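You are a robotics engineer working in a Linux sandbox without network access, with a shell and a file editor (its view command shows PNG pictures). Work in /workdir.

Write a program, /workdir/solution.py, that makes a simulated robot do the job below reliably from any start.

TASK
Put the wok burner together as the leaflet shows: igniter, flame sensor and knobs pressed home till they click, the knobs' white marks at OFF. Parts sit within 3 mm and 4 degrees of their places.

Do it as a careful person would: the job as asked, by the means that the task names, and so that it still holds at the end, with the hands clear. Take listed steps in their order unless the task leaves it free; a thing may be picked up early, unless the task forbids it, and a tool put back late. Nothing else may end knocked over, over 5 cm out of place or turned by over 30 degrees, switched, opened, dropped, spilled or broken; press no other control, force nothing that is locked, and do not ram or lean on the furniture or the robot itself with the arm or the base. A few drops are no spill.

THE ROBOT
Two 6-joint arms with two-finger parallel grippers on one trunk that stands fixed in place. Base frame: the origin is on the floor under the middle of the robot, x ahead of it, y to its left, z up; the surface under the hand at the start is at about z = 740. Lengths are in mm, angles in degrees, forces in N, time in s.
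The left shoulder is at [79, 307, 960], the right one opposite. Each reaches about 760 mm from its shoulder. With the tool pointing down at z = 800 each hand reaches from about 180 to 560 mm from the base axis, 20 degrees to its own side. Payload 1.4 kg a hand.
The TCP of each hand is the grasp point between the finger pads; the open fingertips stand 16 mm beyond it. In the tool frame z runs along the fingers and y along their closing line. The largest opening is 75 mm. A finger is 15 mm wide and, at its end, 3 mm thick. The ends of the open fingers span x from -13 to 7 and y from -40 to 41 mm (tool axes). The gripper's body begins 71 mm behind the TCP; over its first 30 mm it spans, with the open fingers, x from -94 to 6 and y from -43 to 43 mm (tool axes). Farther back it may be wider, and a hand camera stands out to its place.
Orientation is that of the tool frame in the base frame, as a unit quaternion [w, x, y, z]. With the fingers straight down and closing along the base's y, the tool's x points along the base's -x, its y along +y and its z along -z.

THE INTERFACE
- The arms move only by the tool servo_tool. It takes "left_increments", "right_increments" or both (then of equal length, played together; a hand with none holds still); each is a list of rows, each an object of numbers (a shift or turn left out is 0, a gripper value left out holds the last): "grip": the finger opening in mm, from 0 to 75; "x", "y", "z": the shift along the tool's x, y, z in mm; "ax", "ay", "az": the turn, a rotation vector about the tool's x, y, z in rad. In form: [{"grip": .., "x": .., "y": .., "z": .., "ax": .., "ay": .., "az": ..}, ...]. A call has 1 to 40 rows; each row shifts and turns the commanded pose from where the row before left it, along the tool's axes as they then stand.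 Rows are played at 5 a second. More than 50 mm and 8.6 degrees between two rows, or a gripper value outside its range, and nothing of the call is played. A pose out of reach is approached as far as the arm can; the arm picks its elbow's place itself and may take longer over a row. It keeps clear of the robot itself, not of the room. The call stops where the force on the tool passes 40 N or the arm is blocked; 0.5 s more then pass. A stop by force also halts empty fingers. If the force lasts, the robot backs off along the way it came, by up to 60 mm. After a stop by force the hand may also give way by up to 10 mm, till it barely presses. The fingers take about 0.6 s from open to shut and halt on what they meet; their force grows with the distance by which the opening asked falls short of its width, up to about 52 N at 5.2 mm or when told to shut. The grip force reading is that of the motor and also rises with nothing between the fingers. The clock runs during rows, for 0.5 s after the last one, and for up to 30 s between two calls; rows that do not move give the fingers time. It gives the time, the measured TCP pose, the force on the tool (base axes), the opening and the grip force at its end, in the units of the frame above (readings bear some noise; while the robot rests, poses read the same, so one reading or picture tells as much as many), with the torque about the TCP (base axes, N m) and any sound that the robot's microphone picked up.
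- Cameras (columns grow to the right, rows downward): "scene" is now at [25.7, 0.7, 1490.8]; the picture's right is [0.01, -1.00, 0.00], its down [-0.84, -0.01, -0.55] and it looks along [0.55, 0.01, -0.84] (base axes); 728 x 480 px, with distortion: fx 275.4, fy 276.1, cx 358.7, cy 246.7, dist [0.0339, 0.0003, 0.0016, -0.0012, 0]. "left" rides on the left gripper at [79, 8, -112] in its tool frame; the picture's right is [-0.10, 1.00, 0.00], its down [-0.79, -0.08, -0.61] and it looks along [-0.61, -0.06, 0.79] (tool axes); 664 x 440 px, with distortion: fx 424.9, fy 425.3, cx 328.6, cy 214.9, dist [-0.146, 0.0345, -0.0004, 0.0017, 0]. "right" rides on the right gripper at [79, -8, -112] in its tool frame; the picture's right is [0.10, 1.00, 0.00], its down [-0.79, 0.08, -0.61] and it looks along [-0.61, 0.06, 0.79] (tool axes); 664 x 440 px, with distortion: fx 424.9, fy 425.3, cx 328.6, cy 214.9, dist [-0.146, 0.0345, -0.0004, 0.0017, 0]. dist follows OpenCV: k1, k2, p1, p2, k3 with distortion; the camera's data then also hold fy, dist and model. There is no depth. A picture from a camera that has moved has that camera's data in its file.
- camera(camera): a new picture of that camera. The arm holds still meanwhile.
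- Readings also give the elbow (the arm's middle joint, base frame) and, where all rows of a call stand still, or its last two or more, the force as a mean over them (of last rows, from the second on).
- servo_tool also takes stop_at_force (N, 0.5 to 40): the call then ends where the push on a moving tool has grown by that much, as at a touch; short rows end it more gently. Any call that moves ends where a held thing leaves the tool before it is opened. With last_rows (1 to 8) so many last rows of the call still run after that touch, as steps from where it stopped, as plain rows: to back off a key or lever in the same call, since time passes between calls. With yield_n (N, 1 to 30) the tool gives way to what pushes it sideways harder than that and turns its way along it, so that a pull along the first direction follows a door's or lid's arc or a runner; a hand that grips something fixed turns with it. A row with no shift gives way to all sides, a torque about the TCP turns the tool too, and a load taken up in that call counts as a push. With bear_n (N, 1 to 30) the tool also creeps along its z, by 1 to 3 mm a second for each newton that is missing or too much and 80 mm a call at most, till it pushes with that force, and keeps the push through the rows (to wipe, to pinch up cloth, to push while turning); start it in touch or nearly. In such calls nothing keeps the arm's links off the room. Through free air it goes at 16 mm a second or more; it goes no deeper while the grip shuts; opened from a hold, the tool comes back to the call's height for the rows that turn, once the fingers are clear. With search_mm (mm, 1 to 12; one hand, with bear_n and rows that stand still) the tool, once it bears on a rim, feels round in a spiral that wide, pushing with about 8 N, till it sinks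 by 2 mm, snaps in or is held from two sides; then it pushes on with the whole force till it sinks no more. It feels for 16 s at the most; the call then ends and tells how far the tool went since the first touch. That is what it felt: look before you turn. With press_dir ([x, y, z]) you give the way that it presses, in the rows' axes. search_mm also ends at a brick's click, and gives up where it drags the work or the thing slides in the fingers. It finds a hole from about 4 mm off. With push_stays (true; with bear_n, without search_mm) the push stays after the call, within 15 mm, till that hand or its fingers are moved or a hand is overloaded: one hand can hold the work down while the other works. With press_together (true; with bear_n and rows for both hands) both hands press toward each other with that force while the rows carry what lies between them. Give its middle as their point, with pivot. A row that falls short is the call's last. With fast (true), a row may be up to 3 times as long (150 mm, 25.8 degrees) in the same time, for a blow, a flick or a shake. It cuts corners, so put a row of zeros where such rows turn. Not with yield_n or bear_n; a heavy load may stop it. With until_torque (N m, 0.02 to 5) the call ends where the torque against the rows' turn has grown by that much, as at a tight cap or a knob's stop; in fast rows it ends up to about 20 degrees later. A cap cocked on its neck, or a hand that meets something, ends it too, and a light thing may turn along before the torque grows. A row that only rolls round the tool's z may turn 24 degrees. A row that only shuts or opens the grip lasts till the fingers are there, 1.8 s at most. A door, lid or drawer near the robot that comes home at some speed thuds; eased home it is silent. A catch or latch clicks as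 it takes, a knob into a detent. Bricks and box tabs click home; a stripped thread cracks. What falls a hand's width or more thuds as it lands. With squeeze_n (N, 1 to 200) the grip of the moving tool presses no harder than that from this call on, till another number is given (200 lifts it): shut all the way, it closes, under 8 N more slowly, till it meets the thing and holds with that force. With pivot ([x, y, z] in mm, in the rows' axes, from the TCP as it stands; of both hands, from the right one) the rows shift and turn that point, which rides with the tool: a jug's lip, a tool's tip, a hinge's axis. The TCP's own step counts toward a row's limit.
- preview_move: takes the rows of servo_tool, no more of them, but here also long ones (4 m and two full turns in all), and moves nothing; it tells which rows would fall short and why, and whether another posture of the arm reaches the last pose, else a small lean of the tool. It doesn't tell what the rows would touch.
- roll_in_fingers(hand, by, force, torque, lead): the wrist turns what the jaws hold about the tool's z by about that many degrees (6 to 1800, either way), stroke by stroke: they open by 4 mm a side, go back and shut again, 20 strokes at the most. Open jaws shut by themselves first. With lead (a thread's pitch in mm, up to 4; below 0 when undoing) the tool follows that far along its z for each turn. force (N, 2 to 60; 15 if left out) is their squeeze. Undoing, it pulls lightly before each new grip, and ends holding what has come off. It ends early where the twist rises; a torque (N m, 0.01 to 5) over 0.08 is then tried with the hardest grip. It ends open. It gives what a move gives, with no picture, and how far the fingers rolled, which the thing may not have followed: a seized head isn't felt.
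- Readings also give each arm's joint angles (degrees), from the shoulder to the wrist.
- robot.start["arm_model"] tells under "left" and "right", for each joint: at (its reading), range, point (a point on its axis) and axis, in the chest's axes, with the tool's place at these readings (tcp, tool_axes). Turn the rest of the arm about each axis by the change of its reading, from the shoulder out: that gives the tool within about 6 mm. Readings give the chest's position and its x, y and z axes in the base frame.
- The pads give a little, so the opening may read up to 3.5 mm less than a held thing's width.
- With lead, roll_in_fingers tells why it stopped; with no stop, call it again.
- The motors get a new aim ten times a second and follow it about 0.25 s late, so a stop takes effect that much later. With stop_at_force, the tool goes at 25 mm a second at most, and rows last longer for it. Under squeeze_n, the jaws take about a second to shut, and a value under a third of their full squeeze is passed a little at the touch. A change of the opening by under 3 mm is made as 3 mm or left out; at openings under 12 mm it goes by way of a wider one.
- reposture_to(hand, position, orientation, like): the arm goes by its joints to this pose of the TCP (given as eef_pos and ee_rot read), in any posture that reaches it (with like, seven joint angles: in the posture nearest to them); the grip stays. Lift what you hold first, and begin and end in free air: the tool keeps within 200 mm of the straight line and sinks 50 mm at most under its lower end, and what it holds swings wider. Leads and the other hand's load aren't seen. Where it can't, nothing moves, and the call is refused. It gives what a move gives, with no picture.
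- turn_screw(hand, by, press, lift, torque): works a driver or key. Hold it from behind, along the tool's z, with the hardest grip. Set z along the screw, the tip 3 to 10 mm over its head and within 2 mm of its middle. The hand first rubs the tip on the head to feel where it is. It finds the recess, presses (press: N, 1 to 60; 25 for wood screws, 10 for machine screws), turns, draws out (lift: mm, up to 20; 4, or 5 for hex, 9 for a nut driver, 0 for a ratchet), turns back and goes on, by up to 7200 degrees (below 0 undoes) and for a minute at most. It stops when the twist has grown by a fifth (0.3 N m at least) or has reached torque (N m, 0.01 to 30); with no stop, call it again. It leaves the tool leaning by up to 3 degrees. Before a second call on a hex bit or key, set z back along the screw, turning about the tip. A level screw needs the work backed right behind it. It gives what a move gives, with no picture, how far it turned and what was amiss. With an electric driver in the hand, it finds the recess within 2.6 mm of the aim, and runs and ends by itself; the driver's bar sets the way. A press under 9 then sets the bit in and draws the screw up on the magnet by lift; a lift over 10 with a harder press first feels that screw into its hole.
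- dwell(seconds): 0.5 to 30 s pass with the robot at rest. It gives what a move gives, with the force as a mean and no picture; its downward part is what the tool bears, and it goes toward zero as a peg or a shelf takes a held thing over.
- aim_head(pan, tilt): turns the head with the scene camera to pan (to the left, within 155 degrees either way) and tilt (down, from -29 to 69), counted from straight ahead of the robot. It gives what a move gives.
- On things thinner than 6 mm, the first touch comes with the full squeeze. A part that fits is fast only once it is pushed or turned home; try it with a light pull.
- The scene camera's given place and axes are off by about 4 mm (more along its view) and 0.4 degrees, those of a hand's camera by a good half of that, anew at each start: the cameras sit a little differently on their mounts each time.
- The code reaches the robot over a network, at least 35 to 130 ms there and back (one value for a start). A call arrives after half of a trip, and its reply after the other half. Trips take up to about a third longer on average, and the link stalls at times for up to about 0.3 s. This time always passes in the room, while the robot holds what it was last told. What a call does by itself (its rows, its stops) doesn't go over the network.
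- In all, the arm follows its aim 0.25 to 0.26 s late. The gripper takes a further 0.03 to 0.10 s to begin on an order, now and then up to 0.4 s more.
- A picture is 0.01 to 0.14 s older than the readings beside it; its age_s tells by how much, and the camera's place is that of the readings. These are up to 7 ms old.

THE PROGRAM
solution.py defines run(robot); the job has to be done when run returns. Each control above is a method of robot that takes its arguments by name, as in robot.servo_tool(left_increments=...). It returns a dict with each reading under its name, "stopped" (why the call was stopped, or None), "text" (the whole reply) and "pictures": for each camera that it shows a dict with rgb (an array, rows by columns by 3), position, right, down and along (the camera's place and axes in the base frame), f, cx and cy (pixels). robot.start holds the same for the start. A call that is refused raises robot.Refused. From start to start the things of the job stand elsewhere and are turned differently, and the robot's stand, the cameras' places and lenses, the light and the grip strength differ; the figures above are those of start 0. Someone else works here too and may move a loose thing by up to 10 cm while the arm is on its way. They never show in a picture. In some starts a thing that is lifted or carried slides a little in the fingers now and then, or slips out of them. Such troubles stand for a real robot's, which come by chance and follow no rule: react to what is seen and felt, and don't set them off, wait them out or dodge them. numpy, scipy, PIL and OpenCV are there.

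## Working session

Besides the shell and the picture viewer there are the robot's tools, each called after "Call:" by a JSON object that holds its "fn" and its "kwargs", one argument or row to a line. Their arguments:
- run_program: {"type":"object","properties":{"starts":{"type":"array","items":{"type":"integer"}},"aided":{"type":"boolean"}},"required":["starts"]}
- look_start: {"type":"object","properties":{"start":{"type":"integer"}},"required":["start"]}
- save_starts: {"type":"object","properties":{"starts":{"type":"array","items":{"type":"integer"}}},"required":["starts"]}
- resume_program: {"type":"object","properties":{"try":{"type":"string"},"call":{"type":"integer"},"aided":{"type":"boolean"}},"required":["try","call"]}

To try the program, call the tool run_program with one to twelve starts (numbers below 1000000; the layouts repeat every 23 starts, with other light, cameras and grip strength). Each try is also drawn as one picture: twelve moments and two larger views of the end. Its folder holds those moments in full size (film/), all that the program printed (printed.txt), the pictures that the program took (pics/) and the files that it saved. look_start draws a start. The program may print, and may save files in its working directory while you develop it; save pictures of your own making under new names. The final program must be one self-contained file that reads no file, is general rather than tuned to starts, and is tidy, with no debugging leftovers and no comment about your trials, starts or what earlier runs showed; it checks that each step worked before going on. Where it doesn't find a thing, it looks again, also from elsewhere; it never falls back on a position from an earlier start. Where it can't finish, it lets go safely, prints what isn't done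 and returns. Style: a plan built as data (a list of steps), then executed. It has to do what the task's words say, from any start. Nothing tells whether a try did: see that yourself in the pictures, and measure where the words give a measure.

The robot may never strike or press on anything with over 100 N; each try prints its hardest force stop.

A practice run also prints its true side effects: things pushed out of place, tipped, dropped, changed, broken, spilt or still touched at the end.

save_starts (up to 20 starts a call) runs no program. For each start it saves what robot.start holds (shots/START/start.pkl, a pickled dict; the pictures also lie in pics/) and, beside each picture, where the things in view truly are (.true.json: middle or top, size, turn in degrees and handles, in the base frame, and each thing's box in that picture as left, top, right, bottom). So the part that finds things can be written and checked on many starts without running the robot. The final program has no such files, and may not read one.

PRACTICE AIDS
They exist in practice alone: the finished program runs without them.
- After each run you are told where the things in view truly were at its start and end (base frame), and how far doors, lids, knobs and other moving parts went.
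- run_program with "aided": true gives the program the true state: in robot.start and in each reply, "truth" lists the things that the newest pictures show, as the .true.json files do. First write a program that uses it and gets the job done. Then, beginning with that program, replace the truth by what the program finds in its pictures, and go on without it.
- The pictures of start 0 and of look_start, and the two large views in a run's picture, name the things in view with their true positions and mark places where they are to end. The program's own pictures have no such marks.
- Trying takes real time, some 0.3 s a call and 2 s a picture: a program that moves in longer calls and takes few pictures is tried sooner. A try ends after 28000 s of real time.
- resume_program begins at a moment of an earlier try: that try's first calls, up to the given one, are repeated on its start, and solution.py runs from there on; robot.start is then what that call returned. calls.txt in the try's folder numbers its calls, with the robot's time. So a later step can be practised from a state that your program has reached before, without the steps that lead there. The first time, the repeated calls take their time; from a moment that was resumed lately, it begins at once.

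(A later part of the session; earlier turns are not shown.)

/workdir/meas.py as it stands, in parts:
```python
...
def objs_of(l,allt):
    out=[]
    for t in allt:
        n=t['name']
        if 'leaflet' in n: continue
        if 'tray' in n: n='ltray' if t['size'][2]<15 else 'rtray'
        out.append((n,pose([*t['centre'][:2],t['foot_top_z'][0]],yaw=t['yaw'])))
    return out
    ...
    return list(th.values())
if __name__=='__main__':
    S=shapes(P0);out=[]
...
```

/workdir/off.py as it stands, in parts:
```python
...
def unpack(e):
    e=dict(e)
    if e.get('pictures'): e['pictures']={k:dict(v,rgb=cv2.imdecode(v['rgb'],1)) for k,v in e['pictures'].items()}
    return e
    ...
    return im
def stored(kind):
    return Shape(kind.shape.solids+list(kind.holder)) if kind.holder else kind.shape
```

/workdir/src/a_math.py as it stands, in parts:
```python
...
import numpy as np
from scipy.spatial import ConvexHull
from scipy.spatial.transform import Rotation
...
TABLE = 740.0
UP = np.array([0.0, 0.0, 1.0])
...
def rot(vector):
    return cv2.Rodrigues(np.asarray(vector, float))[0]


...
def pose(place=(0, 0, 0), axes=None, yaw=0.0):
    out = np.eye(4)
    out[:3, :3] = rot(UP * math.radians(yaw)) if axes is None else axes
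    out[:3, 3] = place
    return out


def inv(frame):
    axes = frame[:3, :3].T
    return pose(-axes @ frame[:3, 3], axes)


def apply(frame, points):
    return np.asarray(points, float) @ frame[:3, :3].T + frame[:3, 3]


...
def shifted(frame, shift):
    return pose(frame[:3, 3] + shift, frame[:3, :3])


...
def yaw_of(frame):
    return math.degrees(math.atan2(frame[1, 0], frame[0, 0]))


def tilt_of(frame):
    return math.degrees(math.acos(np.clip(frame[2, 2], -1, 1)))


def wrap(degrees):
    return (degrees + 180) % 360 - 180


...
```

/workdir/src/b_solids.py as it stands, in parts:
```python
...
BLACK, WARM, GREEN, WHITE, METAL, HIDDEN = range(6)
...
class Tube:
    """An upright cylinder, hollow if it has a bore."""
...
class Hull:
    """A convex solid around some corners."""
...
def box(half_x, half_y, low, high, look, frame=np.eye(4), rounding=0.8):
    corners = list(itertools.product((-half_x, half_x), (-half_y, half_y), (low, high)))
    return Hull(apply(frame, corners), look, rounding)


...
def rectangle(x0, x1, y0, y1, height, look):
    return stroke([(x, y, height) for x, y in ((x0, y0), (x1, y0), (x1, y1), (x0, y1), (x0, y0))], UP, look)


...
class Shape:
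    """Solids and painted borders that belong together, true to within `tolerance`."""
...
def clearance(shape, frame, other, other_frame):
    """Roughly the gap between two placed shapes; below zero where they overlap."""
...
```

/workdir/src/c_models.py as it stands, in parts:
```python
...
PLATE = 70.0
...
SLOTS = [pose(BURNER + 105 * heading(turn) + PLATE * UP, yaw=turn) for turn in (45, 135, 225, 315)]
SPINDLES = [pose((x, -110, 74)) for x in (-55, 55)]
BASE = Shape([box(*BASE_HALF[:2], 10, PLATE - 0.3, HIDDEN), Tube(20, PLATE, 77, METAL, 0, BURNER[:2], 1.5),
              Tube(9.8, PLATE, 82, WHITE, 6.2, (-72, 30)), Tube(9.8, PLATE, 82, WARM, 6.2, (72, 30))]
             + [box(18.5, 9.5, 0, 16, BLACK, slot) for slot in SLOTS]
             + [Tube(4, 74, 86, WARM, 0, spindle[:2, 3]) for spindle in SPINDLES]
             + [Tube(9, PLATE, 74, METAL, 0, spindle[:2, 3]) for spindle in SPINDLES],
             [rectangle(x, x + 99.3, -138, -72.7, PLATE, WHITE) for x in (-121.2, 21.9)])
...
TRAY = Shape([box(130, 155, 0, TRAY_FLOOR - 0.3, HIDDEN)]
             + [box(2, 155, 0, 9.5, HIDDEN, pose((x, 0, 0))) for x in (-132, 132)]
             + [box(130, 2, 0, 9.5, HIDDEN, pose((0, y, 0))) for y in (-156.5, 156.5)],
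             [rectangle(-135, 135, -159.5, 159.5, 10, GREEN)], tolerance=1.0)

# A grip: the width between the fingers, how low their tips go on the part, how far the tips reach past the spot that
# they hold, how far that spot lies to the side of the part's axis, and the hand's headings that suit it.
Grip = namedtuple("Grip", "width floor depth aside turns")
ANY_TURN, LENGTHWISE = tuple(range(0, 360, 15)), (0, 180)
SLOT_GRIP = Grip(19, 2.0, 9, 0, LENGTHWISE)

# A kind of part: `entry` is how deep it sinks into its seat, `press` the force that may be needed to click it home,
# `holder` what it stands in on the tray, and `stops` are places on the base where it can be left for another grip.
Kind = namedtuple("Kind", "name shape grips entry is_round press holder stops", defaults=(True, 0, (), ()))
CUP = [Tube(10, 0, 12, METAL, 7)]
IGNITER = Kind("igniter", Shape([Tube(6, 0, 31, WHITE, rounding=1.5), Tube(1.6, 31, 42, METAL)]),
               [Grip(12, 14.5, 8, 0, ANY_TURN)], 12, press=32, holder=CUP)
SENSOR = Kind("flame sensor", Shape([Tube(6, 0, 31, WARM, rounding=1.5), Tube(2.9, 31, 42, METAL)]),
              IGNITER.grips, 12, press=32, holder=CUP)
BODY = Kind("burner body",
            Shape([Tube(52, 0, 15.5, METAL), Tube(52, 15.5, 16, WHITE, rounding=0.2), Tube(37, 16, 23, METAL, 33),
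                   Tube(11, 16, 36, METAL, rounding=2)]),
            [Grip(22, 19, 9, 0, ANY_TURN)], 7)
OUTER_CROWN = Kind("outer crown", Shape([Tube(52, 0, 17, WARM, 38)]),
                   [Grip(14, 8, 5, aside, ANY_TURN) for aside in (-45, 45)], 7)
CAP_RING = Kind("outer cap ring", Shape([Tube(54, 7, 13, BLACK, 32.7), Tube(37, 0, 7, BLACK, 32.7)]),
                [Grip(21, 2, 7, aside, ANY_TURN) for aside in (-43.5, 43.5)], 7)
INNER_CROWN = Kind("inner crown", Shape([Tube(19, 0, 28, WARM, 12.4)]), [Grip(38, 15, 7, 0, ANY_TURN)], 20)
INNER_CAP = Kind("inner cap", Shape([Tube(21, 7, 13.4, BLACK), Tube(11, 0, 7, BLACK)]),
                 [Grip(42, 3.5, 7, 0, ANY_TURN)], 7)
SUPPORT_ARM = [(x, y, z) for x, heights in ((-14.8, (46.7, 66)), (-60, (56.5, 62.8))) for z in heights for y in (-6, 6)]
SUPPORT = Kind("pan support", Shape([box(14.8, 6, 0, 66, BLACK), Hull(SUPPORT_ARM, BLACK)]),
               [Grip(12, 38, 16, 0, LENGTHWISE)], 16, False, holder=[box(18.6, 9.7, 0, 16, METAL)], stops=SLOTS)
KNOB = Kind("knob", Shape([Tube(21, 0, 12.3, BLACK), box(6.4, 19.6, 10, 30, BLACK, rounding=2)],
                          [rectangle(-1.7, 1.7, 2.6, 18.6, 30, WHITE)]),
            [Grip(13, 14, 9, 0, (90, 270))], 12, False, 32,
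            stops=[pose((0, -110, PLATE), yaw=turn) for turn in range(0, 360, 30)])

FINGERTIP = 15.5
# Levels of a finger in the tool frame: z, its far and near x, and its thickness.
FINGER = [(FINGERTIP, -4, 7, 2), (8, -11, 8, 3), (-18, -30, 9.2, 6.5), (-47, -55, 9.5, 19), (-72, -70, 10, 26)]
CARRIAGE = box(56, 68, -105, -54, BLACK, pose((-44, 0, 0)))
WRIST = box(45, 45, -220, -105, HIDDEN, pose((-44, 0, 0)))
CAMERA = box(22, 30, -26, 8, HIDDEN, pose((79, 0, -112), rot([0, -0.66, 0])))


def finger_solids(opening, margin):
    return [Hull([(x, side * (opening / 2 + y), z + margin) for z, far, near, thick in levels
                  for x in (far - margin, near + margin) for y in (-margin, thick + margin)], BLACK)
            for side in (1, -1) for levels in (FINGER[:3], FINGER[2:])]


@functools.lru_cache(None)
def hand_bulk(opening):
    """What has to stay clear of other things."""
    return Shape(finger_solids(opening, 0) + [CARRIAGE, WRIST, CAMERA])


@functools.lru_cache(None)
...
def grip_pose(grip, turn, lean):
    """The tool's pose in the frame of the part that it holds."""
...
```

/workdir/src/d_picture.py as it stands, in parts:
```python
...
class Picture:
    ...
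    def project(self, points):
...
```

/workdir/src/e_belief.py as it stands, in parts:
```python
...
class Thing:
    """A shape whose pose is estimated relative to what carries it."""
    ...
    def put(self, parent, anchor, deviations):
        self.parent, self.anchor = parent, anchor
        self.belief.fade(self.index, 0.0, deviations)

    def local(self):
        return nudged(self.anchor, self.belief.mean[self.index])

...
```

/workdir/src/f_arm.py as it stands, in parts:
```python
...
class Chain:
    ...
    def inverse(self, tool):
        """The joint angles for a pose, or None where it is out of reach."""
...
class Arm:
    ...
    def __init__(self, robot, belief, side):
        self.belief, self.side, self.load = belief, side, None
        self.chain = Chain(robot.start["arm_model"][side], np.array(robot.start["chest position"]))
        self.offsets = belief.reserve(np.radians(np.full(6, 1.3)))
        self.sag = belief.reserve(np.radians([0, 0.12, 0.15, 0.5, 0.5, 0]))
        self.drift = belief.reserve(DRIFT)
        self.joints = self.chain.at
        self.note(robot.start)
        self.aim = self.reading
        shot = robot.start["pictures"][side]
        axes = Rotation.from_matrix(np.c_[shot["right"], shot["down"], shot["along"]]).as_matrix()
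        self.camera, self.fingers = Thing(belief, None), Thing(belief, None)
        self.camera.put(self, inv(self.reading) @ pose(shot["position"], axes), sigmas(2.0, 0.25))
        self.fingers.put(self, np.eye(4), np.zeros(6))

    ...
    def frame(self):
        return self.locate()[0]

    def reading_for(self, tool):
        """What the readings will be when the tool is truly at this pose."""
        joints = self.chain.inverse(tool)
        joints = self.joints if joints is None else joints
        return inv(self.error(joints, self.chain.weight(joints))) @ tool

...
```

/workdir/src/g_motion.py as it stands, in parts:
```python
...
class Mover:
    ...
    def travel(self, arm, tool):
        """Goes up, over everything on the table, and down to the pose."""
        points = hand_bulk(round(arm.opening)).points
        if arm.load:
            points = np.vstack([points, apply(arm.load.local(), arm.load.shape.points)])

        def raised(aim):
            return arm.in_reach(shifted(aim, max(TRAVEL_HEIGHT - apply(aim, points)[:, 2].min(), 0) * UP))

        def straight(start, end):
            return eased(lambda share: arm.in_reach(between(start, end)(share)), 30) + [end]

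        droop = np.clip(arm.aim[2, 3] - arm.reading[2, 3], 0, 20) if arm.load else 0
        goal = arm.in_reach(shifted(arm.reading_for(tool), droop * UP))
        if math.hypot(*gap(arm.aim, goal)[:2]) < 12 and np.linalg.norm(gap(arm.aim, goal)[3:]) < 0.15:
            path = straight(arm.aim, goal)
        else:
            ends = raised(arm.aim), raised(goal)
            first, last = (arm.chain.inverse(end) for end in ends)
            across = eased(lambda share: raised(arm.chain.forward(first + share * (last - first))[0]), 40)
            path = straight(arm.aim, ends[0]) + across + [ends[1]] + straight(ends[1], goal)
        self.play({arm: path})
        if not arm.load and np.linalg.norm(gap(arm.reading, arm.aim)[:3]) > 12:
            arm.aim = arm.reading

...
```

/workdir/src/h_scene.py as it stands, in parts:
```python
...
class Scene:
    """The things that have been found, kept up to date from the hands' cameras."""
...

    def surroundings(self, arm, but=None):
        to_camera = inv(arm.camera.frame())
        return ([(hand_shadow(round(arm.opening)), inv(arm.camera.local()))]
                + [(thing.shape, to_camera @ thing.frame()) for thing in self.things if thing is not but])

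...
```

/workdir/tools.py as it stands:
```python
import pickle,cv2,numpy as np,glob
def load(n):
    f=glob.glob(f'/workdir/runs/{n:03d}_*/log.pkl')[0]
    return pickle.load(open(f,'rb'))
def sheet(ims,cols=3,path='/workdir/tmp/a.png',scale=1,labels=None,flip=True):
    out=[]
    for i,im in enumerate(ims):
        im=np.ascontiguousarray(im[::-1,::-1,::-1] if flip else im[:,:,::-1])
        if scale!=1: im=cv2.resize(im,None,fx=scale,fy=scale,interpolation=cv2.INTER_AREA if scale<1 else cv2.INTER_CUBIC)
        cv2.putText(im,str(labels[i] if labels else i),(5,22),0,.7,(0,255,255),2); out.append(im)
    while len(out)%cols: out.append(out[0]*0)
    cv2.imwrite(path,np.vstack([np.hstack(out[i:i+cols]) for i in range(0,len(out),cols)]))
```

View /workdir/tmp/a.png

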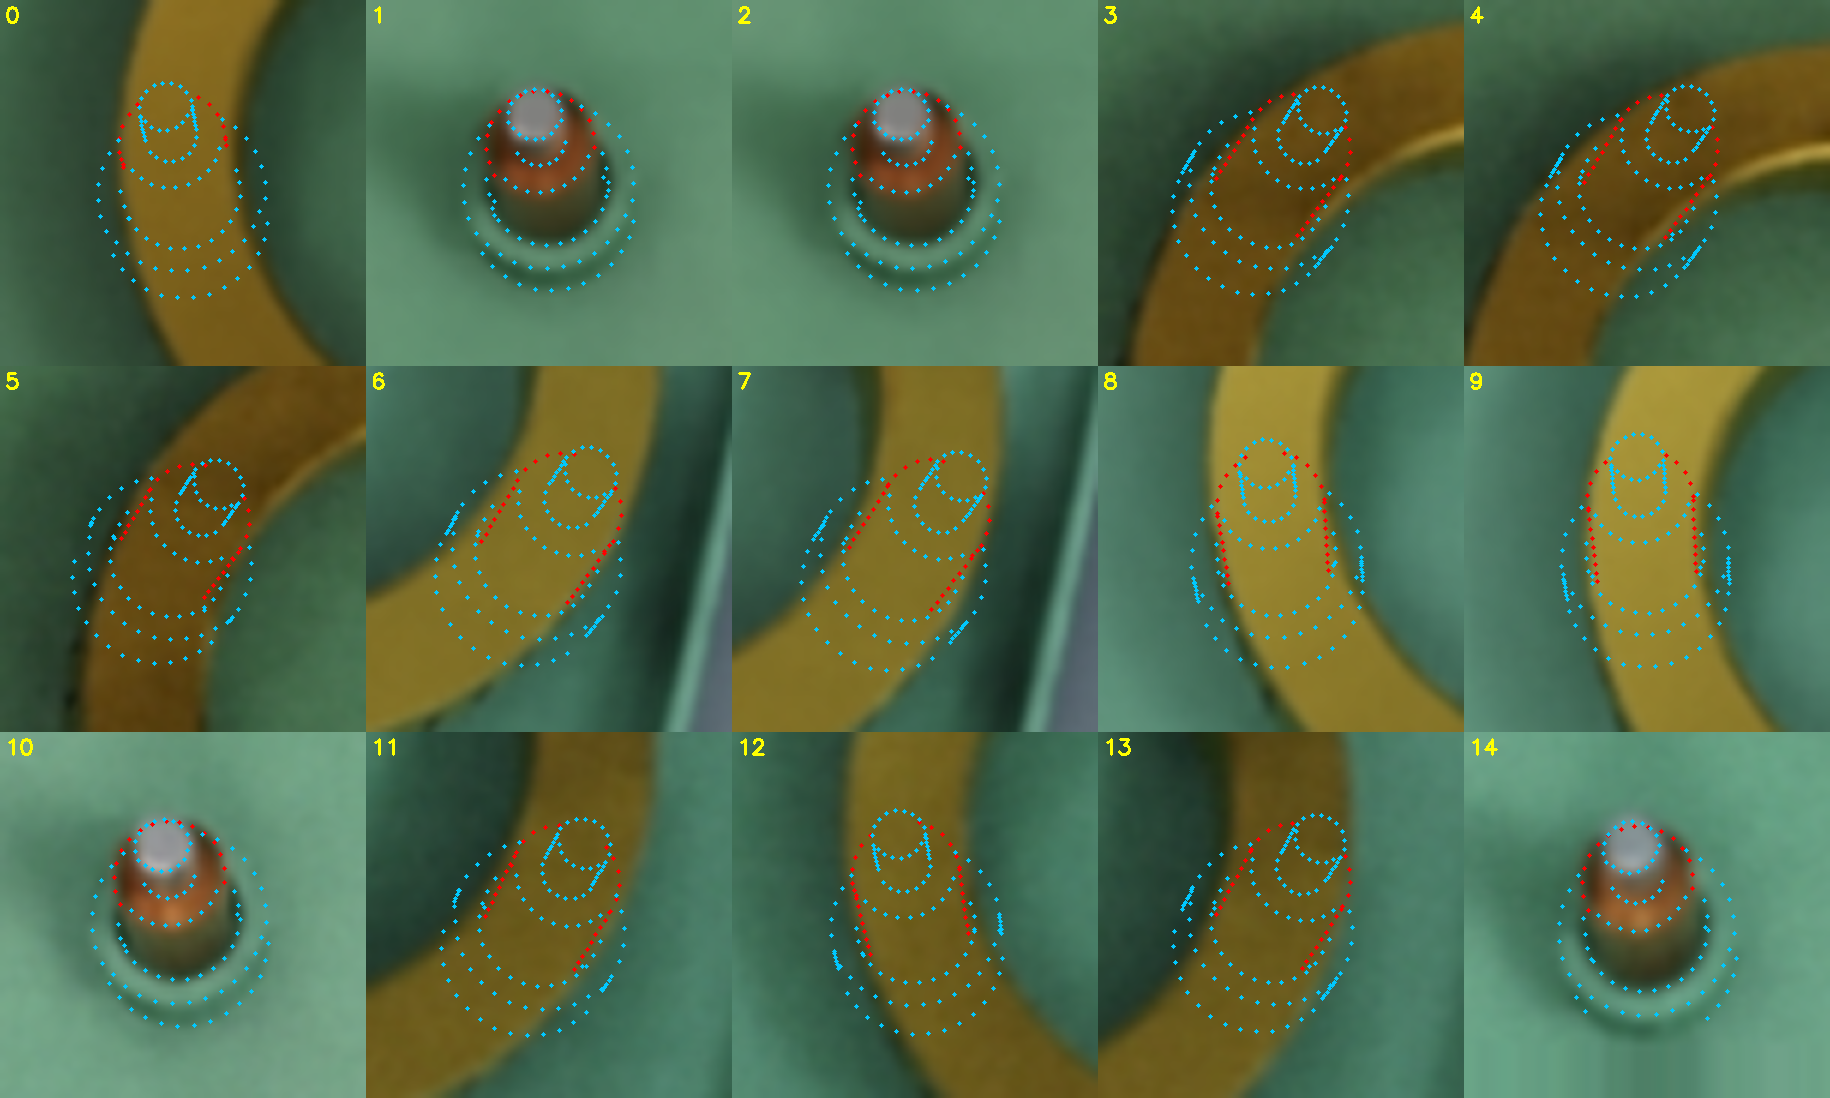

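```bash
cd /workdir && python - <<'E'
p='src/c_models.py';s=open(p).read()
old=s[s.index('# A grip: the width'):s.index('FINGERTIP = 15.5')]
new='''# A grip: the width between the fingers, how low their tips go on the part, how far the tips reach past the spot that
# they hold, how far that spot lies to the side of the part's axis, and the hand's headings that suit it.
Grip = namedtuple("Grip", "width floor depth aside turns", defaults=(0, (0,)))
ANY_TURN, LENGTHWISE = tuple(range(0, 360, 15)), (0, 180)
SLOT_GRIP = Grip(19, 3.0, 9)

# A kind of part: `entry` is how deep it sinks into its seat, `clicks` whether it has to be pressed home, and `stored`
# its shape together with the holder that it stands in on the tray.
Kind = namedtuple("Kind", "name shape grips entry is_round clicks stored", defaults=(True, False, None))


def pin(name, look, tip):
    point = Tube(tip, 31, 42, METAL)
    return Kind(name, Shape([Tube(6, 0, 31, look, rounding=1.5), point]), [Grip(12, 15, 8)], 12, clicks=True,
                stored=Shape([Tube(6, 12.5, 31, look, rounding=1.5), point, Tube(10, 0, 12, METAL, 7)]))


IGNITER, SENSOR = pin("igniter", WHITE, 1.6), pin("flame sensor", WARM, 2.9)
BODY = Kind("burner body", Shape([Tube(52, 0, 15.5, METAL), Tube(52, 15.5, 16, WHITE, rounding=0.2),
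                                  Tube(37, 16, 23, METAL, 33), Tube(11, 16, 36, METAL, rounding=2)]),
            [Grip(22, 19, 9)], 7)
OUTER_CROWN = Kind("outer crown", Shape([Tube(52, 0, 17, WARM, 38)]), [Grip(14, 8, 5, -45), Grip(14, 8, 5, 45)], 7)
CAP_RING = Kind("outer cap ring", Shape([Tube(54, 7, 13, BLACK, 32.7), Tube(37, 0, 7, BLACK, 32.7)]),
                [Grip(21, 2, 7, -43.5), Grip(21, 2, 7, 43.5)], 7)
INNER_CROWN = Kind("inner crown", Shape([Tube(19, 0, 28, WARM, 12.4)]), [Grip(38, 15, 7)], 20)
INNER_CAP = Kind("inner cap", Shape([Tube(21, 7, 13.4, BLACK), Tube(11, 0, 7, BLACK)]), [Grip(42, 3.5, 7)], 7)
POST_AND_ARM = [box(14.8, 6, 0, 66, BLACK), Hull([(x, y, z) for x, heights in ((-14.8, (46.7, 66)), (-60, (56.5, 62.8)))
                                                  for z in heights for y in (-6, 6)], BLACK)]
SUPPORT = Kind("pan support", Shape(POST_AND_ARM), [Grip(12, 38, 16, 0, LENGTHWISE)], 16, False,
               stored=Shape(POST_AND_ARM + [box(18.6, 9.7, 0, 16, METAL)]))
KNOB = Kind("knob", Shape([Tube(21, 0, 12.3, BLACK), box(6.4, 19.6, 10, 30, BLACK, rounding=2)],
                          [rectangle(-1.7, 1.7, 2.6, 18.6, 30, WHITE)]),
            [Grip(13, 15, 9, 0, (90, 270)), Grip(42, 2.5, 6, 0, ANY_TURN)], 12, False, True)

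'''
s=s.replace(old,new)
s=s.replace('''CAMERA = box(22, 30, -26, 8, HIDDEN, pose((79, 0, -112), rot([0, -0.66, 0])))
''','''CAMERA = box(22, 30, -26, 8, HIDDEN, pose((79, 0, -112), rot([0, -0.66, 0])))
HAND = Shape([CARRIAGE, WRIST, CAMERA])
''')
old=s[s.index('@functools.lru_cache(None)\ndef hand_bulk'):s.index('@functools.lru_cache(None)\ndef hand_shadow')]
s=s.replace(old,'''@functools.lru_cache(None)
def finger_bulk(opening):
    return Shape(finger_solids(opening, 0))


''')
open(p,'w').write(s)
p='src/g_motion.py';s=open(p).read()
s=s.replace("points = hand_bulk(round(arm.opening)).points","points = np.vstack([HAND.points, finger_bulk(round(arm.opening)).points])")
open(p,'w').write(s)
p='src/a_math.py';s=open(p).read()
s=s.replace("from scipy.spatial import ConvexHull","from scipy.sparse.csgraph import shortest_path\nfrom scipy.spatial import ConvexHull")
open(p,'w').write(s)
p='off.py';s=open(p).read()
s=s[:s.index('def stored')]+"def stored(kind): return kind.stored or kind.shape\n"
open(p,'w').write(s)
E
cat > src/i_planner.py <<'E'
# ---------------------------------------------------------------- choosing arms and grips

# A site for a part: the thing that it lies on, its pose from there in the base's axes, and how deep the part sinks in.
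Site = namedtuple("Site", "on local entry")
# A hop carries a part to a site: `hold` is the tool's pose on the part, `spin` the part's turn on the site.
Hop = namedtuple("Hop", "cost arm grip hold site spin is_last")
HOP_COST, GRIP_PLAY, BACK_OFF = 5.0, 16, 60


def backed(tool, way):
    return tool @ pose((0, 0, -way))


def awkwardness(arm, tool, lean):
    """Steep hands, straight wrists and bent elbows work best."""
    joints = arm.chain.inverse(tool)
    if joints is None:
        return math.inf
    elbow, roll = np.degrees(joints[[2, 5]])
    return ((lean - 10) / 25) ** 2 + (roll / 70) ** 2 + (max(55 - elbow, 0) / 20) ** 2


class Planner:
    """Finds the easiest way for a part to its seat, by way of stops where it is taken anew."""

    def __init__(self, scene, part):
        self.scene, self.part = scene, part
        self.obstacles = [(thing.shape, thing.frame()) for thing in scene.things if thing is not part]

    def room(self, shape, frame, obstacles):
        above_table = apply(frame, shape.points)[:, 2].min() - TABLE
        return min([above_table] + [clearance(shape, frame, *obstacle) for obstacle in obstacles])

    def crowding(self, arm, grip, tool, part_frame):
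        """The cost of working near other things; infinite if the hand can't come and go there."""
        ways = [tool, backed(tool, 20), backed(tool, BACK_OFF), shifted(tool, (self.part.kind.entry + 12) * UP)]
        if any(arm.chain.inverse(arm.reading_for(way)) is None for way in ways):
            return math.inf
        obstacles, fingers = self.obstacles + [(self.part.shape, part_frame)], finger_bulk(grip.width + GRIP_PLAY)
        room = min(self.room(HAND, way, obstacles) for way in ways[:3])
        if room < 1 or min(self.room(fingers, way, obstacles) for way in ways[:3]) < 0.3:
            return math.inf
        return (max(20 - room, 0) / 9) ** 2

    def first_hop(self, stops, seat):
        """The first hop of the best route, with the cost of the whole route; None if there is no route."""
        kind, sites = self.part.kind, [None, *stops, seat]
        frames = [self.part.frame()] + [self.scene.site_frame(site) for site in sites[1:]]
        holds = [(arm, grip, lean, grip_pose(grip, turn, lean)) for arm in self.scene.mover.arms
                 for grip in kind.grips for turn in grip.turns for lean in range(0, 60, 5)]
        spins = [pose(yaw=turn) for turn in (ANY_TURN if kind.is_round else [0])]
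        costs = np.array([[[awkwardness(arm, frame @ spin @ hold, lean) for spin in spins]
                           for arm, _, lean, hold in holds] for frame in frames])
        if kind.clicks:
            costs[-1] += np.array([(lean / 14) ** 2 for _, _, lean, _ in holds])[:, None]
        checked = set()
        while True:
            best = costs.min(2)
            hops = best[:, None] + best[None] + HOP_COST
            totals, previous = shortest_path(hops.min(2), indices=0, return_predecessors=True)
            if math.isinf(totals[-1]):
                return None
            node, choices = len(sites) - 1, []
            while node:
                k = hops[previous[node], node].argmin()
                choices += [(end, k, costs[end, k].argmin()) for end in (node, previous[node])]
                node = previous[node]
            if checked.issuperset(choices):
                break
            for node, k, spin in set(choices) - checked:
                arm, grip, _, hold = holds[k]
                costs[node, k, spin] += self.crowding(arm, grip, frames[node] @ spins[spin] @ hold, frames[node])
            checked.update(choices)
        (node, k, put), (_, _, taken) = choices[-2:]
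        arm, grip, _, hold = holds[k]
        return Hop(totals[-1], arm, grip, spins[taken] @ hold, sites[node], spins[put] @ inv(spins[taken]),
                   node == len(sites) - 1)


E
python - <<'E'
p='/workdir/src/h_scene.py';s=open(p).read()
s=s.replace('''    def surroundings(self''','''    def site_frame(self, site):
        return pose(site.on.frame()[:3, 3], self.base.frame()[:3, :3]) @ site.local

    def surroundings(self''')
open(p,'w').write(s)
E
cat > t6.py <<'E'
# planner on true layouts
from off import *
import json
class R: pass
def truth(st):
    T={}
    for f in glob.glob(f'/workdir/shots/{st}/pics/*.true.json'):
        for t in json.load(open(f))['things']: T[(t['name'],tuple(t['centre']))]=t
    return list(T.values())
KINDS={k.name:k for k in (BODY,OUTER_CROWN,CAP_RING,INNER_CROWN,INNER_CAP,SUPPORT,IGNITER,SENSOR,KNOB)}
def mock(st):
    r=R();r.start=pickle.load(open(f'/workdir/shots/{st}/start.pkl','rb'));sc=Scene(r)
    for t in truth(st):
        k=KINDS.get(t['name']);f=pose((*t['centre'][:2],t['foot_top_z'][0]),yaw=t['yaw'])
        if k: th=Thing(sc.belief,stored(k),k)
        elif 'tray' in t['name']: th=Thing(sc.belief,TRAY);sc.trays.append(th);f=pose(f[:3,3],yaw=wrap(t['yaw']*2+180)/2 if t['size'][0]>t['size'][1] else t['yaw'])
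        elif 'base' in t['name']: th=sc.base=Thing(sc.belief,BASE)
        else: continue
        if k is SUPPORT: f=f@pose((22.5,0,0))
        th.put(sc.belief,f,np.zeros(6));sc.things.append(th)
    return sc
if __name__=='__main__':
  for st in map(int,sys.argv[1:]):
    sc=mock(st);b=sc.base
    if len(sc.things)<16: print(st,'only',len(sc.things))
    if len(sc.trays)<2: continue
    tp=np.mean([t.frame()[:3,3] for t in sc.trays],0);b.put(sc.belief,pose((tp[0]-50,tp[1],TABLE),yaw=round(yaw_of(b.frame())/90)*90),np.zeros(6))
    out=[];done=[];t0=time.time()
    R_=sc.mover.arms[1]
    slots=sorted(SLOTS,key=lambda s:-np.linalg.norm((b.frame()@s)[:2,3]-R_.chain.points[0][:2]))
    seats=[(IGNITER,pose((-72,30,70))),(SENSOR,pose((72,30,70))),(BODY,pose((0,30,70))),(OUTER_CROWN,pose((0,30,86))),(CAP_RING,pose((0,30,96))),(INNER_CROWN,pose((0,30,86))),(INNER_CAP,pose((0,30,107)))]+[(SUPPORT,s) for s in slots]+[(KNOB,s) for s in SPINDLES]
    for i,(k,loc) in enumerate(seats):
        seat=Site(b,loc,k.entry);stops=[]
        if k.clicks: stops.append(seat)
        if k is SUPPORT: stops+=[Site(b,l,16) for kk,l in seats[i+1:] if kk is SUPPORT]
        if k is KNOB: stops+=[Site(b,pose((0,-110,PLATE),yaw=y),0) for y in range(0,360,30)]
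        parts=[t for t in sc.things if t.kind is k and t not in done];txt=k.name[:3]+k.name[-2:]+':'
        for n in range(4):
            hs=[(Planner(sc,p).first_hop(stops,seat),p) for p in parts];hs=[h for h in hs if h[0]]
            if not hs: txt+='NONE' if parts else '-';break
            h,p=min(hs,key=lambda x:x[0].cost);parts=[p]
            a=p.frame()@h.hold;p.shape=k.shape;p.put(b,h.site.local@h.spin,np.zeros(6));c=p.frame()@h.hold
            hd=lambda f:math.degrees(math.atan2(-f[0,1],f[1,1]))
            txt+='%s%s%.0f(%.0f>%.0f)'%(h.arm.side[0].upper(),'d' if k is KNOB and h.grip.width>40 else '',180-tilt_of(h.hold),hd(a),hd(c))+('[%.0f]'%h.cost if n==0 else '')
            if h.is_last: done.append(p);break
        out.append(txt)
    print(st,b.frame()[:2,3].round(),'%.0fs'%(time.time()-t0),' '.join(out),flush=True)
E
timeout 500 python t6.py 0 1 4
```

```text
0 only 13
0 [438. -46.] 4s igner:- flaor:R10(-16>30)[6] burdy:L20(-14>-45)[5] outwn:L20(-14>-30)[7] outng:L15(1>-75)[6] innwn:L20(1>-45)[6] innap:L20(1>-45)[6] panrt:R30(-91>45)[9] panrt:R30(-91>-45)[9] panrt:R10(-91>135)[9] panrt:R10(89>45)[8] knoob:- knoob:-
1 only 13
1 [397.   5.] 4s igner:- flaor:R5(30>45)[6] burdy:L15(-15>-60)[5] outwn:L0(-0>-0)[6] outng:L10(30>-30)[5] innwn:L15(15>-45)[6] innap:L10(15>-45)[6] panrt:R30(-90>45)[9] panrt:R20(-90>-45)[9] panrt:R20(-90>135)[10] panrt:R25(90>45)[8] knoob:- knoob:-
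4 only 13
4 [445.  50.] 6s igner:- flaor:R5(30>30)[5] burdy:L15(-15>-30)[5] outwn:L0(-0>15)[6] outng:L10(30>-30)[5] innwn:L25(15>-30)[6] innap:L10(30>-30)[6] panrt:R35(-90>45)[11] panrt:NONE panrt:R15(90>45)[15]L5(45>-45) panrt:R15(90>45)[7] knoob:- knoob:-
```

```bash
cd /workdir && grep -rl '"knob\|control knob' shots runs start0 2>/dev/null | wc -l; python - <<'E'
import sys; sys.path.insert(0,'/workdir')
from t6 import *
for st in range(23):
    T=truth(st); print(st,len(T),[(t['name'][-6:],t['centre'][:2],t['yaw']) for t in T if t['name'] not in ('pan support','outer crown','inner crown','inner cap','outer cap ring','burner body') and 'leaf' not in t['name']])
E
```

```text
11
0 15 [('r base', [607.0, -52.0], -99.0), ('er pin', [379.0, -296.0], -91.0), ('sensor', [378.0, -396.0], -91.0), ('s knob', [787.0, -281.0], 121.0), ('s tray', [483.0, -357.0], -91.0), ('s tray', [494.0, 265.0], -89.0)]
1 16 [('r base', [605.0, -4.0], -93.0), ('er pin', [340.0, -245.0], -90.0), ('sensor', [340.0, -345.0], -90.0), ('s knob', [561.0, -288.0], -119.0), ('s knob', [648.0, -298.0], -134.0), ('s tray', [445.0, -305.0], -90.0), ('s tray', [449.0, 315.0], -90.0)]
2 16 [('r base', [612.0, -5.0], -97.0), ('er pin', [390.0, -245.0], -90.0), ('sensor', [390.0, -345.0], -90.0), ('s knob', [693.0, -283.0], -151.0), ('s knob', [630.0, -385.0], -167.0), ('s tray', [494.0, 317.0], -89.0), ('s tray', [495.0, -305.0], -90.0)]
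3 16 [('r base', [631.0, 16.0], -87.0), ('er pin', [387.0, -244.0], -91.0), ('sensor', [385.0, -344.0], -91.0), ('s knob', [700.0, -230.0], -134.0), ('s knob', [619.0, -356.0], 60.0), ('s tray', [505.0, 317.0], -93.0), ('s tray', [491.0, -305.0], -91.0)]
4 16 [('r base', [625.0, 51.0], 177.0), ('er pin', [390.0, -195.0], -90.0), ('sensor', [390.0, -295.0], -90.0), ('s knob', [622.0, -210.0], 42.0), ('s knob', [731.0, -224.0], 60.0), ('s tray', [495.0, 355.0], -90.0), ('s tray', [495.0, -255.0], -90.0)]
5 16 [('r base', [642.0, 55.0], -92.0), ('er pin', [378.0, -193.0], -88.0), ('sensor', [382.0, -293.0], -88.0), ('s knob', [693.0, -185.0], 18.0), ('s knob', [622.0, -312.0], 88.0), ('s tray', [500.0, 362.0], -92.0), ('s tray', [486.0, -249.0], -88.0)]
6 16 [('r base', [616.0, 109.0], -91.0), ('er pin', [377.0, -141.0], -89.0), ('sensor', [378.0, -241.0], -89.0), ('s knob', [708.0, -119.0], 165.0), ('s knob', [604.0, -262.0], 141.0), ('s tray', [488.0, 414.0], -90.0), ('s tray', [483.0, -201.0], -89.0)]
7 16 [('r base', [630.0, 51.0], -92.0), ('er pin', [390.0, -195.0], -90.0), ('sensor', [390.0, -295.0], -90.0), ('s knob', [689.0, -182.0], 38.0), ('s knob', [630.0, -319.0], 140.0), ('s tray', [487.0, 352.0], -87.0), ('s tray', [495.0, -255.0], -90.0)]
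8 14 [('r base', [603.0, 110.0], -93.0), ('er pin', [340.0, -145.0], -90.0), ('sensor', [340.0, -245.0], -90.0), ('s knob', [567.0, -294.0], -142.0), ('s tray', [445.0, -205.0], -90.0), ('s tray', [451.0, 412.0], -95.0)]
9 16 [('r base', [626.0, 46.0], -87.0), ('er pin', [390.0, -195.0], -90.0), ('sensor', [390.0, -295.0], -90.0), ('s knob', [621.0, -160.0], -42.0), ('s knob', [701.0, -264.0], 93.0), ('s tray', [501.0, 359.0], -83.0), ('s tray', [495.0, -255.0], -90.0)]
10 16 [('r base', [637.0, 48.0], -95.0), ('er pin', [390.0, -195.0], -90.0), ('sensor', [390.0, -295.0], -90.0), ('s knob', [610.0, -237.0], 89.0), ('s knob', [599.0, -344.0], 71.0), ('s tray', [505.0, 363.0], -88.0), ('s tray', [495.0, -255.0], -90.0)]
11 16 [('r base', [600.0, 102.0], -93.0), ('er pin', [330.0, -152.0], -87.0), ('sensor', [335.0, -252.0], -87.0), ('s knob', [571.0, -163.0], -92.0), ('s knob', [642.0, -216.0], 50.0), ('s tray', [438.0, -207.0], -87.0), ('s tray', [454.0, 415.0], -85.0)]
12 15 [('r base', [616.0, 9.0], -88.0), ('er pin', [390.0, -245.0], -90.0), ('sensor', [390.0, -345.0], -90.0), ('s knob', [630.0, -208.0], 134.0), ('s tray', [495.0, 305.0], -90.0), ('s tray', [495.0, -305.0], -90.0)]
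13 16 [('r base', [595.0, 7.0], -89.0), ('er pin', [340.0, -245.0], -90.0), ('sensor', [340.0, -345.0], -90.0), ('s knob', [580.0, -232.0], -89.0), ('s knob', [581.0, -376.0], 51.0), ('s tray', [445.0, -305.0], -90.0), ('s tray', [463.0, 306.0], -96.0)]
14 16 [('r base', [639.0, 49.0], -91.0), ('er pin', [390.0, -195.0], -90.0), ('sensor', [390.0, -295.0], -90.0), ('s knob', [700.0, -280.0], 119.0), ('s knob', [600.0, -263.0], 19.0), ('s tray', [517.0, 353.0], -96.0), ('s tray', [495.0, -255.0], -90.0)]
15 16 [('r base', [635.0, -2.0], -94.0), ('er pin', [390.0, -245.0], -90.0), ('sensor', [390.0, -345.0], -90.0), ('s knob', [700.0, -308.0], -88.0), ('s knob', [630.0, -370.0], -16.0), ('s tray', [499.0, 317.0], -88.0), ('s tray', [495.0, -305.0], -90.0)]
16 16 [('r base', [615.0, 52.0], -82.0), ('er pin', [390.0, -195.0], -90.0), ('sensor', [390.0, -295.0], -90.0), ('s knob', [605.0, -195.0], -90.0), ('s knob', [694.0, -294.0], 31.0), ('s tray', [496.0, 353.0], -89.0), ('s tray', [495.0, -255.0], -90.0)]
17 16 [('r base', [652.0, 117.0], -91.0), ('er pin', [390.0, -145.0], -90.0), ('sensor', [390.0, -245.0], -90.0), ('s knob', [724.0, -234.0], -102.0), ('s knob', [627.0, -312.0], 126.0), ('s tray', [495.0, -205.0], -90.0), ('s tray', [495.0, 405.0], -90.0)]
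18 16 [('r base', [597.0, 97.0], -92.0), ('er pin', [384.0, -143.0], -88.0), ('sensor', [387.0, -243.0], -88.0), ('s knob', [729.0, -122.0], 44.0), ('s knob', [610.0, -275.0], 67.0), ('s tray', [508.0, 401.0], -86.0), ('s tray', [491.0, -199.0], -88.0)]
19 16 [('r base', [637.0, 97.0], -82.0), ('er pin', [390.0, -145.0], -90.0), ('sensor', [390.0, -245.0], -90.0), ('s knob', [697.0, -158.0], -21.0), ('s knob', [619.0, -193.0], 106.0), ('s tray', [491.0, 407.0], -91.0), ('s tray', [495.0, -205.0], -90.0)]
20 16 [('r base', [606.0, 150.0], -93.0), ('er pin', [390.0, -95.0], -90.0), ('sensor', [390.0, -195.0], -90.0), ('s knob', [627.0, -132.0], -12.0), ('s knob', [754.0, -211.0], 7.0), ('s tray', [495.0, -155.0], -90.0), ('s tray', [487.0, 450.0], -90.0)]
21 16 [('r base', [649.0, 108.0], -86.0), ('er pin', [382.0, -144.0], -92.0), ('sensor', [378.0, -244.0], -92.0), ('s knob', [694.0, -167.0], -69.0), ('s knob', [614.0, -249.0], -124.0), ('s tray', [494.0, 412.0], -89.0), ('s tray', [485.0, -208.0], -92.0)]
22 16 [('r base', [658.0, 53.0], 5.0), ('er pin', [390.0, -195.0], -90.0), ('sensor', [390.0, -295.0], -90.0), ('s knob', [624.0, -154.0], 19.0), ('s knob', [608.0, -241.0], -40.0), ('s tray', [495.0, -255.0], -90.0), ('s tray', [508.0, 357.0], -90.0)]
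```

```bash
cd /workdir && sed -i "s/k=KINDS.get(t\['name'\]);/k=IGNITER if 'igniter' in t['name'] else KNOB if 'knob' in t['name'] else KINDS.get(t['name']);/" t6.py && (timeout 550 python t6.py 0 2 4 6 8 10 12 14 16 18 20 22 > tmp/o1.txt & timeout 550 python t6.py 1 3 5 7 9 11 13 15 17 19 21 > tmp/o2.txt; wait); sort -n tmp/o1.txt tmp/o2.txt | sed -E 's/ (burdy|outwn|outng|innwn|innap):([LR][0-9]+)[^ ]*/ \2/g; s/panrt://g; s/knoob:/k:/g;s/igner://;s/flaor://'
```

```text
0 [438. -46.] 7s R15(-1>30)[6] R10(-16>30)[6] L20 L20 L15 L20 L20 R30(-91>45)[9] R30(-91>-45)[10] R10(-91>135)[9] R10(89>45)[8] k:NONE k:NONE
0 only 15
1 [397.   5.] 9s R15(-0>30)[7] R5(30>45)[6] L15 L0 L10 L15 L10 R30(-90>45)[9] R20(-90>-45)[9] R20(-90>135)[10] R25(90>45)[8] k:Rd10(-14>15)[6] k:Rd25(-14>30)[10]
2 [444.   6.] 12s R25(15>45)[9] R5(30>45)[6] L15 L15 L15 L20 L15 NONE NONE NONE R15(90>45)[8] k:Rd25(-2>75)[11] k:NONE
3 [448.   6.] 16s R25(14>45)[9] R10(-16>30)[6] L15 L15 L15 L25 L15 NONE NONE NONE R5(89>45)[8] k:Rd20(-15>105)[14]Ld5(-75>15) k:Rd40(16>60)[14]Ld5(-45>-45)
4 [445.  50.] 17s R20(30>30)[8] R5(30>30)[5] L15 L0 L10 L25 L10 R35(-90>45)[11] NONE R15(90>45)[15]L5(45>-45) R15(90>45)[7] k:Rd30(-3>45)[15]Ld10(-90>-0) k:Rd45(15>45)[20]Ld10(-45>45)
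5 [443.  56.] 18s L25(-43>-30)[10] R10(2>30)[6] L15 L0 L10 L25 L10 NONE NONE R15(92>45)[15]L15(45>-45) R15(92>45)[7] k:Rd20(-2>60)[13]Ld5(-75>45) k:Rd40(3>15)[17]R10(120>-0)
6 [436. 106.] 13s L15(-44>-15)[7] R15(1>45)[7] L15 L0 L10 L25 L10 L35(-89>45)[11] R15(91>45)[15]L15(45>-45) R15(91>45)[17]L25(-135>-45) R15(91>45)[7] k:Rd20(-39>90)[9] k:Rd45(15>60)[18]L10(-60>-0)
7 [441.  48.] 15s R30(15>45)[11] R10(-0>30)[6] L15 L0 L10 L20 L10 NONE NONE R15(90>45)[14]L15(45>-45) R15(90>45)[7] k:Rd20(-25>105)[12] k:Rd40(8>-0)[16]R10(120>-0)
8 [398. 104.] 7s L15(-75>-30)[6] R10(-0>45)[6] L5 L0 L10 L20 innap:- L35(-90>45)[9] R15(90>45)[14]L15(45>-45) R15(90>45)[16]L15(-135>-45) R15(90>45)[8] k:Rd15(23>75)[7] k:-
8 only 14
9 [448.  52.] 14s R30(15>45)[11] R10(-0>30)[6] L20 L0 L10 L25 L10 NONE NONE R15(90>45)[15]L5(45>-45) R15(90>45)[7] k:Rd25(48>-0)[11] k:R40(3>120)[16]L10(-60>-0)
10 [450.  54.] 12s L30(-30>-15)[11] R10(-0>30)[6] L20 L0 L10 L25 L15 NONE NONE R15(90>45)[15]L5(45>-45) R15(90>45)[7] k:Rd15(-64>135)[12] k:Rd20(-46>135)[11]
11 [396. 104.] 15s L15(-72>-30)[6] R10(3>45)[6] L15 L0 L10 L20 L10 L35(-87>45)[9] R15(93>45)[14]L15(45>-45) R15(93>45)[15]L15(-135>-45) R15(93>45)[7] k:Rd15(28>30)[7] k:Rd30(35>15)[14]R10(120>-0)
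12 [445.   0.] 10s R20(30>30)[9] R5(30>30)[6] L15 L15 L15 L20 L15 R35(-90>45)[12] NONE NONE R15(90>45)[7] k:Rd25(-1>45)[15]Ld5(-75>15) k:-
12 only 15
13 [404.   0.] 9s R15(-0>30)[7] R5(30>30)[5] L15 L0 L10 L15 L10 R30(-90>45)[9] R20(-90>-45)[9] NONE R15(90>45)[7] k:Rd15(1>-0)[7] k:Rd0(-114>105)[9]
14 [456.  49.] 19s L30(-30>-30)[11] R10(-0>30)[6] L20 L0 L10 L30 L15 NONE NONE NONE R15(90>45)[7] k:Rd20(4>15)[14]R10(120>-0) k:Rd45(44>45)[23]L10(-150>-0)
15 [447.   6.] 14s R25(15>45)[9] R10(-15>30)[6] L15 L15 L15 L20 L15 NONE NONE NONE R15(90>45)[8] k:Rd25(29>-45)[13] k:Rd45(-43>15)[21]R10(60>-0)
16 [446.  49.] 16s R30(15>45)[11] R10(-0>30)[6] L15 L0 L10 L25 L10 NONE NONE R15(90>45)[15]L5(45>-45) R15(90>45)[7] k:Rd20(15>15)[8] k:Rd40(-29>0)[18]Rd5(120>-30)
17 [445. 100.] 16s L20(-45>-15)[8] R15(-0>45)[7] L15 L0 L10 L25 L10 L40(-90>45)[15] NONE R15(90>45)[14]L15(45>-45) R15(90>45)[7] k:Rd25(6>90)[13]L10(-60>-0) k:Rd45(-12>-0)[19]Ld5(-45>-45)
18 [450. 101.] 16s L20(-43>-15)[8] R15(2>45)[7] L20 L0 L10 L30 L10 L40(-88>45)[14] NONE R15(92>45)[15]L15(45>-45) R25(92>45)[7] k:Rd20(-23>60)[13]Ld5(-75>45) k:Rd50(14>-0)[23]R10(120>-0)
19 [443. 101.] 16s L20(-45>-15)[8] R15(-0>45)[7] L15 L0 L10 L25 L10 L40(-90>45)[15] NONE R25(90>45)[15]L15(45>-45) R15(90>45)[7] k:Rd25(-14>90)[13]L10(-60>-0) k:Rd40(9>-0)[16]Ld10(-0>-60)
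20 [441. 148.] 12s L10(-15>-15)[6] R20(15>45)[8] L15 L0 L10 L30 L10 L30(-90>45)[9] R15(90>45)[14]L15(45>-45) R15(90>45)[17]L20(-135>-45) R15(90>45)[7] k:Rd30(18>30)[14]Ld10(45>-45) k:NONE
21 [440. 102.] 12s L20(-47>-15)[7] R15(-2>45)[7] L15 L0 L10 L25 L10 L40(-92>45)[14] R15(88>45)[17]L25(-135>-45) R15(88>45)[15]L15(45>-45) R25(88>45)[7] k:Rd20(-4>30)[8] k:R40(21>-0)[15]Ld5(-45>-45)
22 [452.  51.] 9s R10(-0>45)[6] R30(-0>30)[12] L15 L0 L10 L25 L10 R15(90>45)[15]L15(-135>45) R15(90>45)[17]L25(-135>-45) R15(90>45)[16]L15(45>-45) R15(90>45)[8] k:Rd20(-10>30)[8] k:Rd25(49>30)[11]
```

```bash
cd /workdir && cat > tmp/q.py <<'E'
import sys; sys.path.insert(0,'/workdir')
from t6 import *
def feas(sc,p,frame,arm,turn):
    P=Planner(sc,p);o=''
    for lean in range(-15,50,5):
        tool=frame@grip_pose(SUPPORT.grips[0],turn,lean)
        if awkwardness(arm,tool,lean)==math.inf: o+='.';continue
        ways = [tool, backed(tool, 20), backed(tool, BACK_OFF), shifted(tool, (p.kind.entry + 12) * UP)]
        bad=[i for i,w in enumerate(ways) if arm.chain.inverse(w) is None]
        o+=str(bad[0]) if bad else 'x' if P.crowding(arm,SUPPORT.grips[0],tool,frame)==math.inf else 'O'
    return o
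for st in map(int,sys.argv[1:]):
    sc=mock(st);b=sc.base;L,R_=sc.mover.arms
    tp=np.mean([t.frame()[:3,3] for t in sc.trays],0);b.put(sc.belief,pose((tp[0]-50,tp[1],TABLE),yaw=round(yaw_of(b.frame())/90)*90),np.zeros(6))
    S=[t for t in sc.things if t.kind is SUPPORT];print(st,b.frame()[:2,3])
    for p in S:
        sc2=[t for t in sc.things];sc.things=[t for t in sc2 if t.kind is not SUPPORT]
        print('  sup',p.frame()[:2,3].round(),[feas(sc,p,p.frame(),R_,t) for t in (0,180)]);sc.things=sc2
    p.shape=SUPPORT.shape
    for s in SLOTS:
        f=b.frame()@s;print('  slot',f[:2,3].round(),[(a.side[0],feas(sc,p,f,a,t)) for a in (R_,L) for t in (0,180)])
E
python tmp/q.py 3 14 20
```

```text
3 [448.   6.]
  sup [ 457. -269.] ['OOOOOOOOOOO21', 'OOOOOOOOOOOOO']
  sup [ 455. -389.] ['OOOOOOOOOOOOO', 'OOOOOOOOO21..']
  sup [ 532. -271.] ['OOOOOOOOOO222', 'OOOOOOOOOOOOO']
  sup [ 530. -391.] ['OOOOOOOOOOOOO', 'OOOOOOOO2221.']
  slot [552. -68.] [('r', '..........122'), ('r', '1............'), ('l', '..........OOO'), ('l', '.............')]
  slot [552.  80.] [('r', '..........3OO'), ('r', '.............'), ('l', '.........12OO'), ('l', '21...........')]
  slot [404.  80.] [('r', '.............'), ('r', '111..........'), ('l', '.............'), ('l', '.12OOOOOOOOOO')]
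  slot [404. -68.] [('r', '.............'), ('r', '.12OOOOOOOOOO'), ('l', '.111111111...'), ('l', '1111111......')]
14 [456.  49.]
  sup [ 460. -220.] ['OOOOOOOOOO1..', 'OOOOOOOOOOOOO']
  sup [ 460. -340.] ['OOOOOOOOOOOOO', 'OOOOOOOOOOO21']
  sup [ 535. -220.] ['OOOOOOOO221..', 'OOOOOOOOOOOOO']
  sup [ 535. -340.] ['OOOOOOOOOOOOO', 'OOOOOOOOOO221']
  slot [560. -25.] [('r', '.............'), ('r', '.............'), ('l', '.........3OOO'), ('l', '.............')]
  slot [560. 123.] [('r', '............O'), ('r', '.............'), ('l', '.......12OOOO'), ('l', 'O21..........')]
  slot [412. 123.] [('r', '.............'), ('r', '.............'), ('l', '.............'), ('l', '12OOOOOOOOOOO')]
  slot [412. -25.] [('r', '.............'), ('r', '..12OOOOOOOOO'), ('l', '22222222211..'), ('l', '2222222222221')]
20 [441.  147.5]
  sup [ 460. -120.] ['OOOOOO.......', 'OOOOOOOOOOOOO']
  sup [ 460. -240.] ['OOOOOOOOOO21.', 'OOOOOOOOOOOOO']
  sup [ 535. -120.] ['OOOOO22......', '...2OOOOOOOOO']
  sup [ 535. -240.] ['OOOOOOOOO221.', 'OOOOOOOOOOOOO']
  slot [545.  73.] [('r', '.............'), ('r', '.............'), ('l', '......1OOOOOO'), ('l', '.............')]
  slot [545. 222.] [('r', '.............'), ('r', '.............'), ('l', '....2OOOOOOOO'), ('l', '.............')]
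  slot [397. 222.] [('r', '.............'), ('r', '.............'), ('l', '.............'), ('l', '2OOOOOOOOOOOO')]
  slot [397.  73.] [('r', '.............'), ('r', '.....OOOOOOOO'), ('l', 'OOOOOOOOO21..'), ('l', 'OOOOOOOOOOOOO')]
```

```bash
cd /workdir && ls runs/008_*/film | head -3; ls runs/013_start27/pics | head -30 | tr '\n' ' '; python - <<'E'
import sys; sys.path.insert(0,'/workdir')
from off import *
ims=[]
for st in (0,1,14,20):
    s=pickle.load(open(f'/workdir/shots/{st}/start.pkl','rb'));p=s['pictures']['scene'];pic=Picture(p)
    cam=pose(p['position'],np.c_[p['right'],p['down'],p['along']])
    X,Y=np.meshgrid(np.arange(900,100,-1.5),np.arange(750,-650,-1.5),indexing='ij');P=np.stack([X,Y,0*X+TABLE],-1)
    uv=pic.project(apply(inv(cam),P.reshape(-1,3))).reshape(*X.shape,2).astype(np.float32)
    im=cv2.remap(p['rgb'],uv,None,cv2.INTER_CUBIC)
    for x in (200,250,300): r=int((900-x)/1.5);im[r,::6]=(255,255,0);cv2.putText(im,str(x),(3,r),0,.5,(255,255,0),1)
    ims.append(im)
sheet(ims,2,flip=False,labels=(0,1,14,20))
E
```

```text
00_0s.png
01_0s.png
02_5s.png
000_left.json 000_left.png 000_right.json 000_right.png 000_scene.json 000_scene.png 003_left.json 003_left.png 006_left.json 006_left.png 008_left.json 008_left.png 011_left.json 011_left.png 016_right.json 016_right.png 019_right.json 019_right.png 021_right.json 021_right.png 024_right.json 024_right.png 
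```

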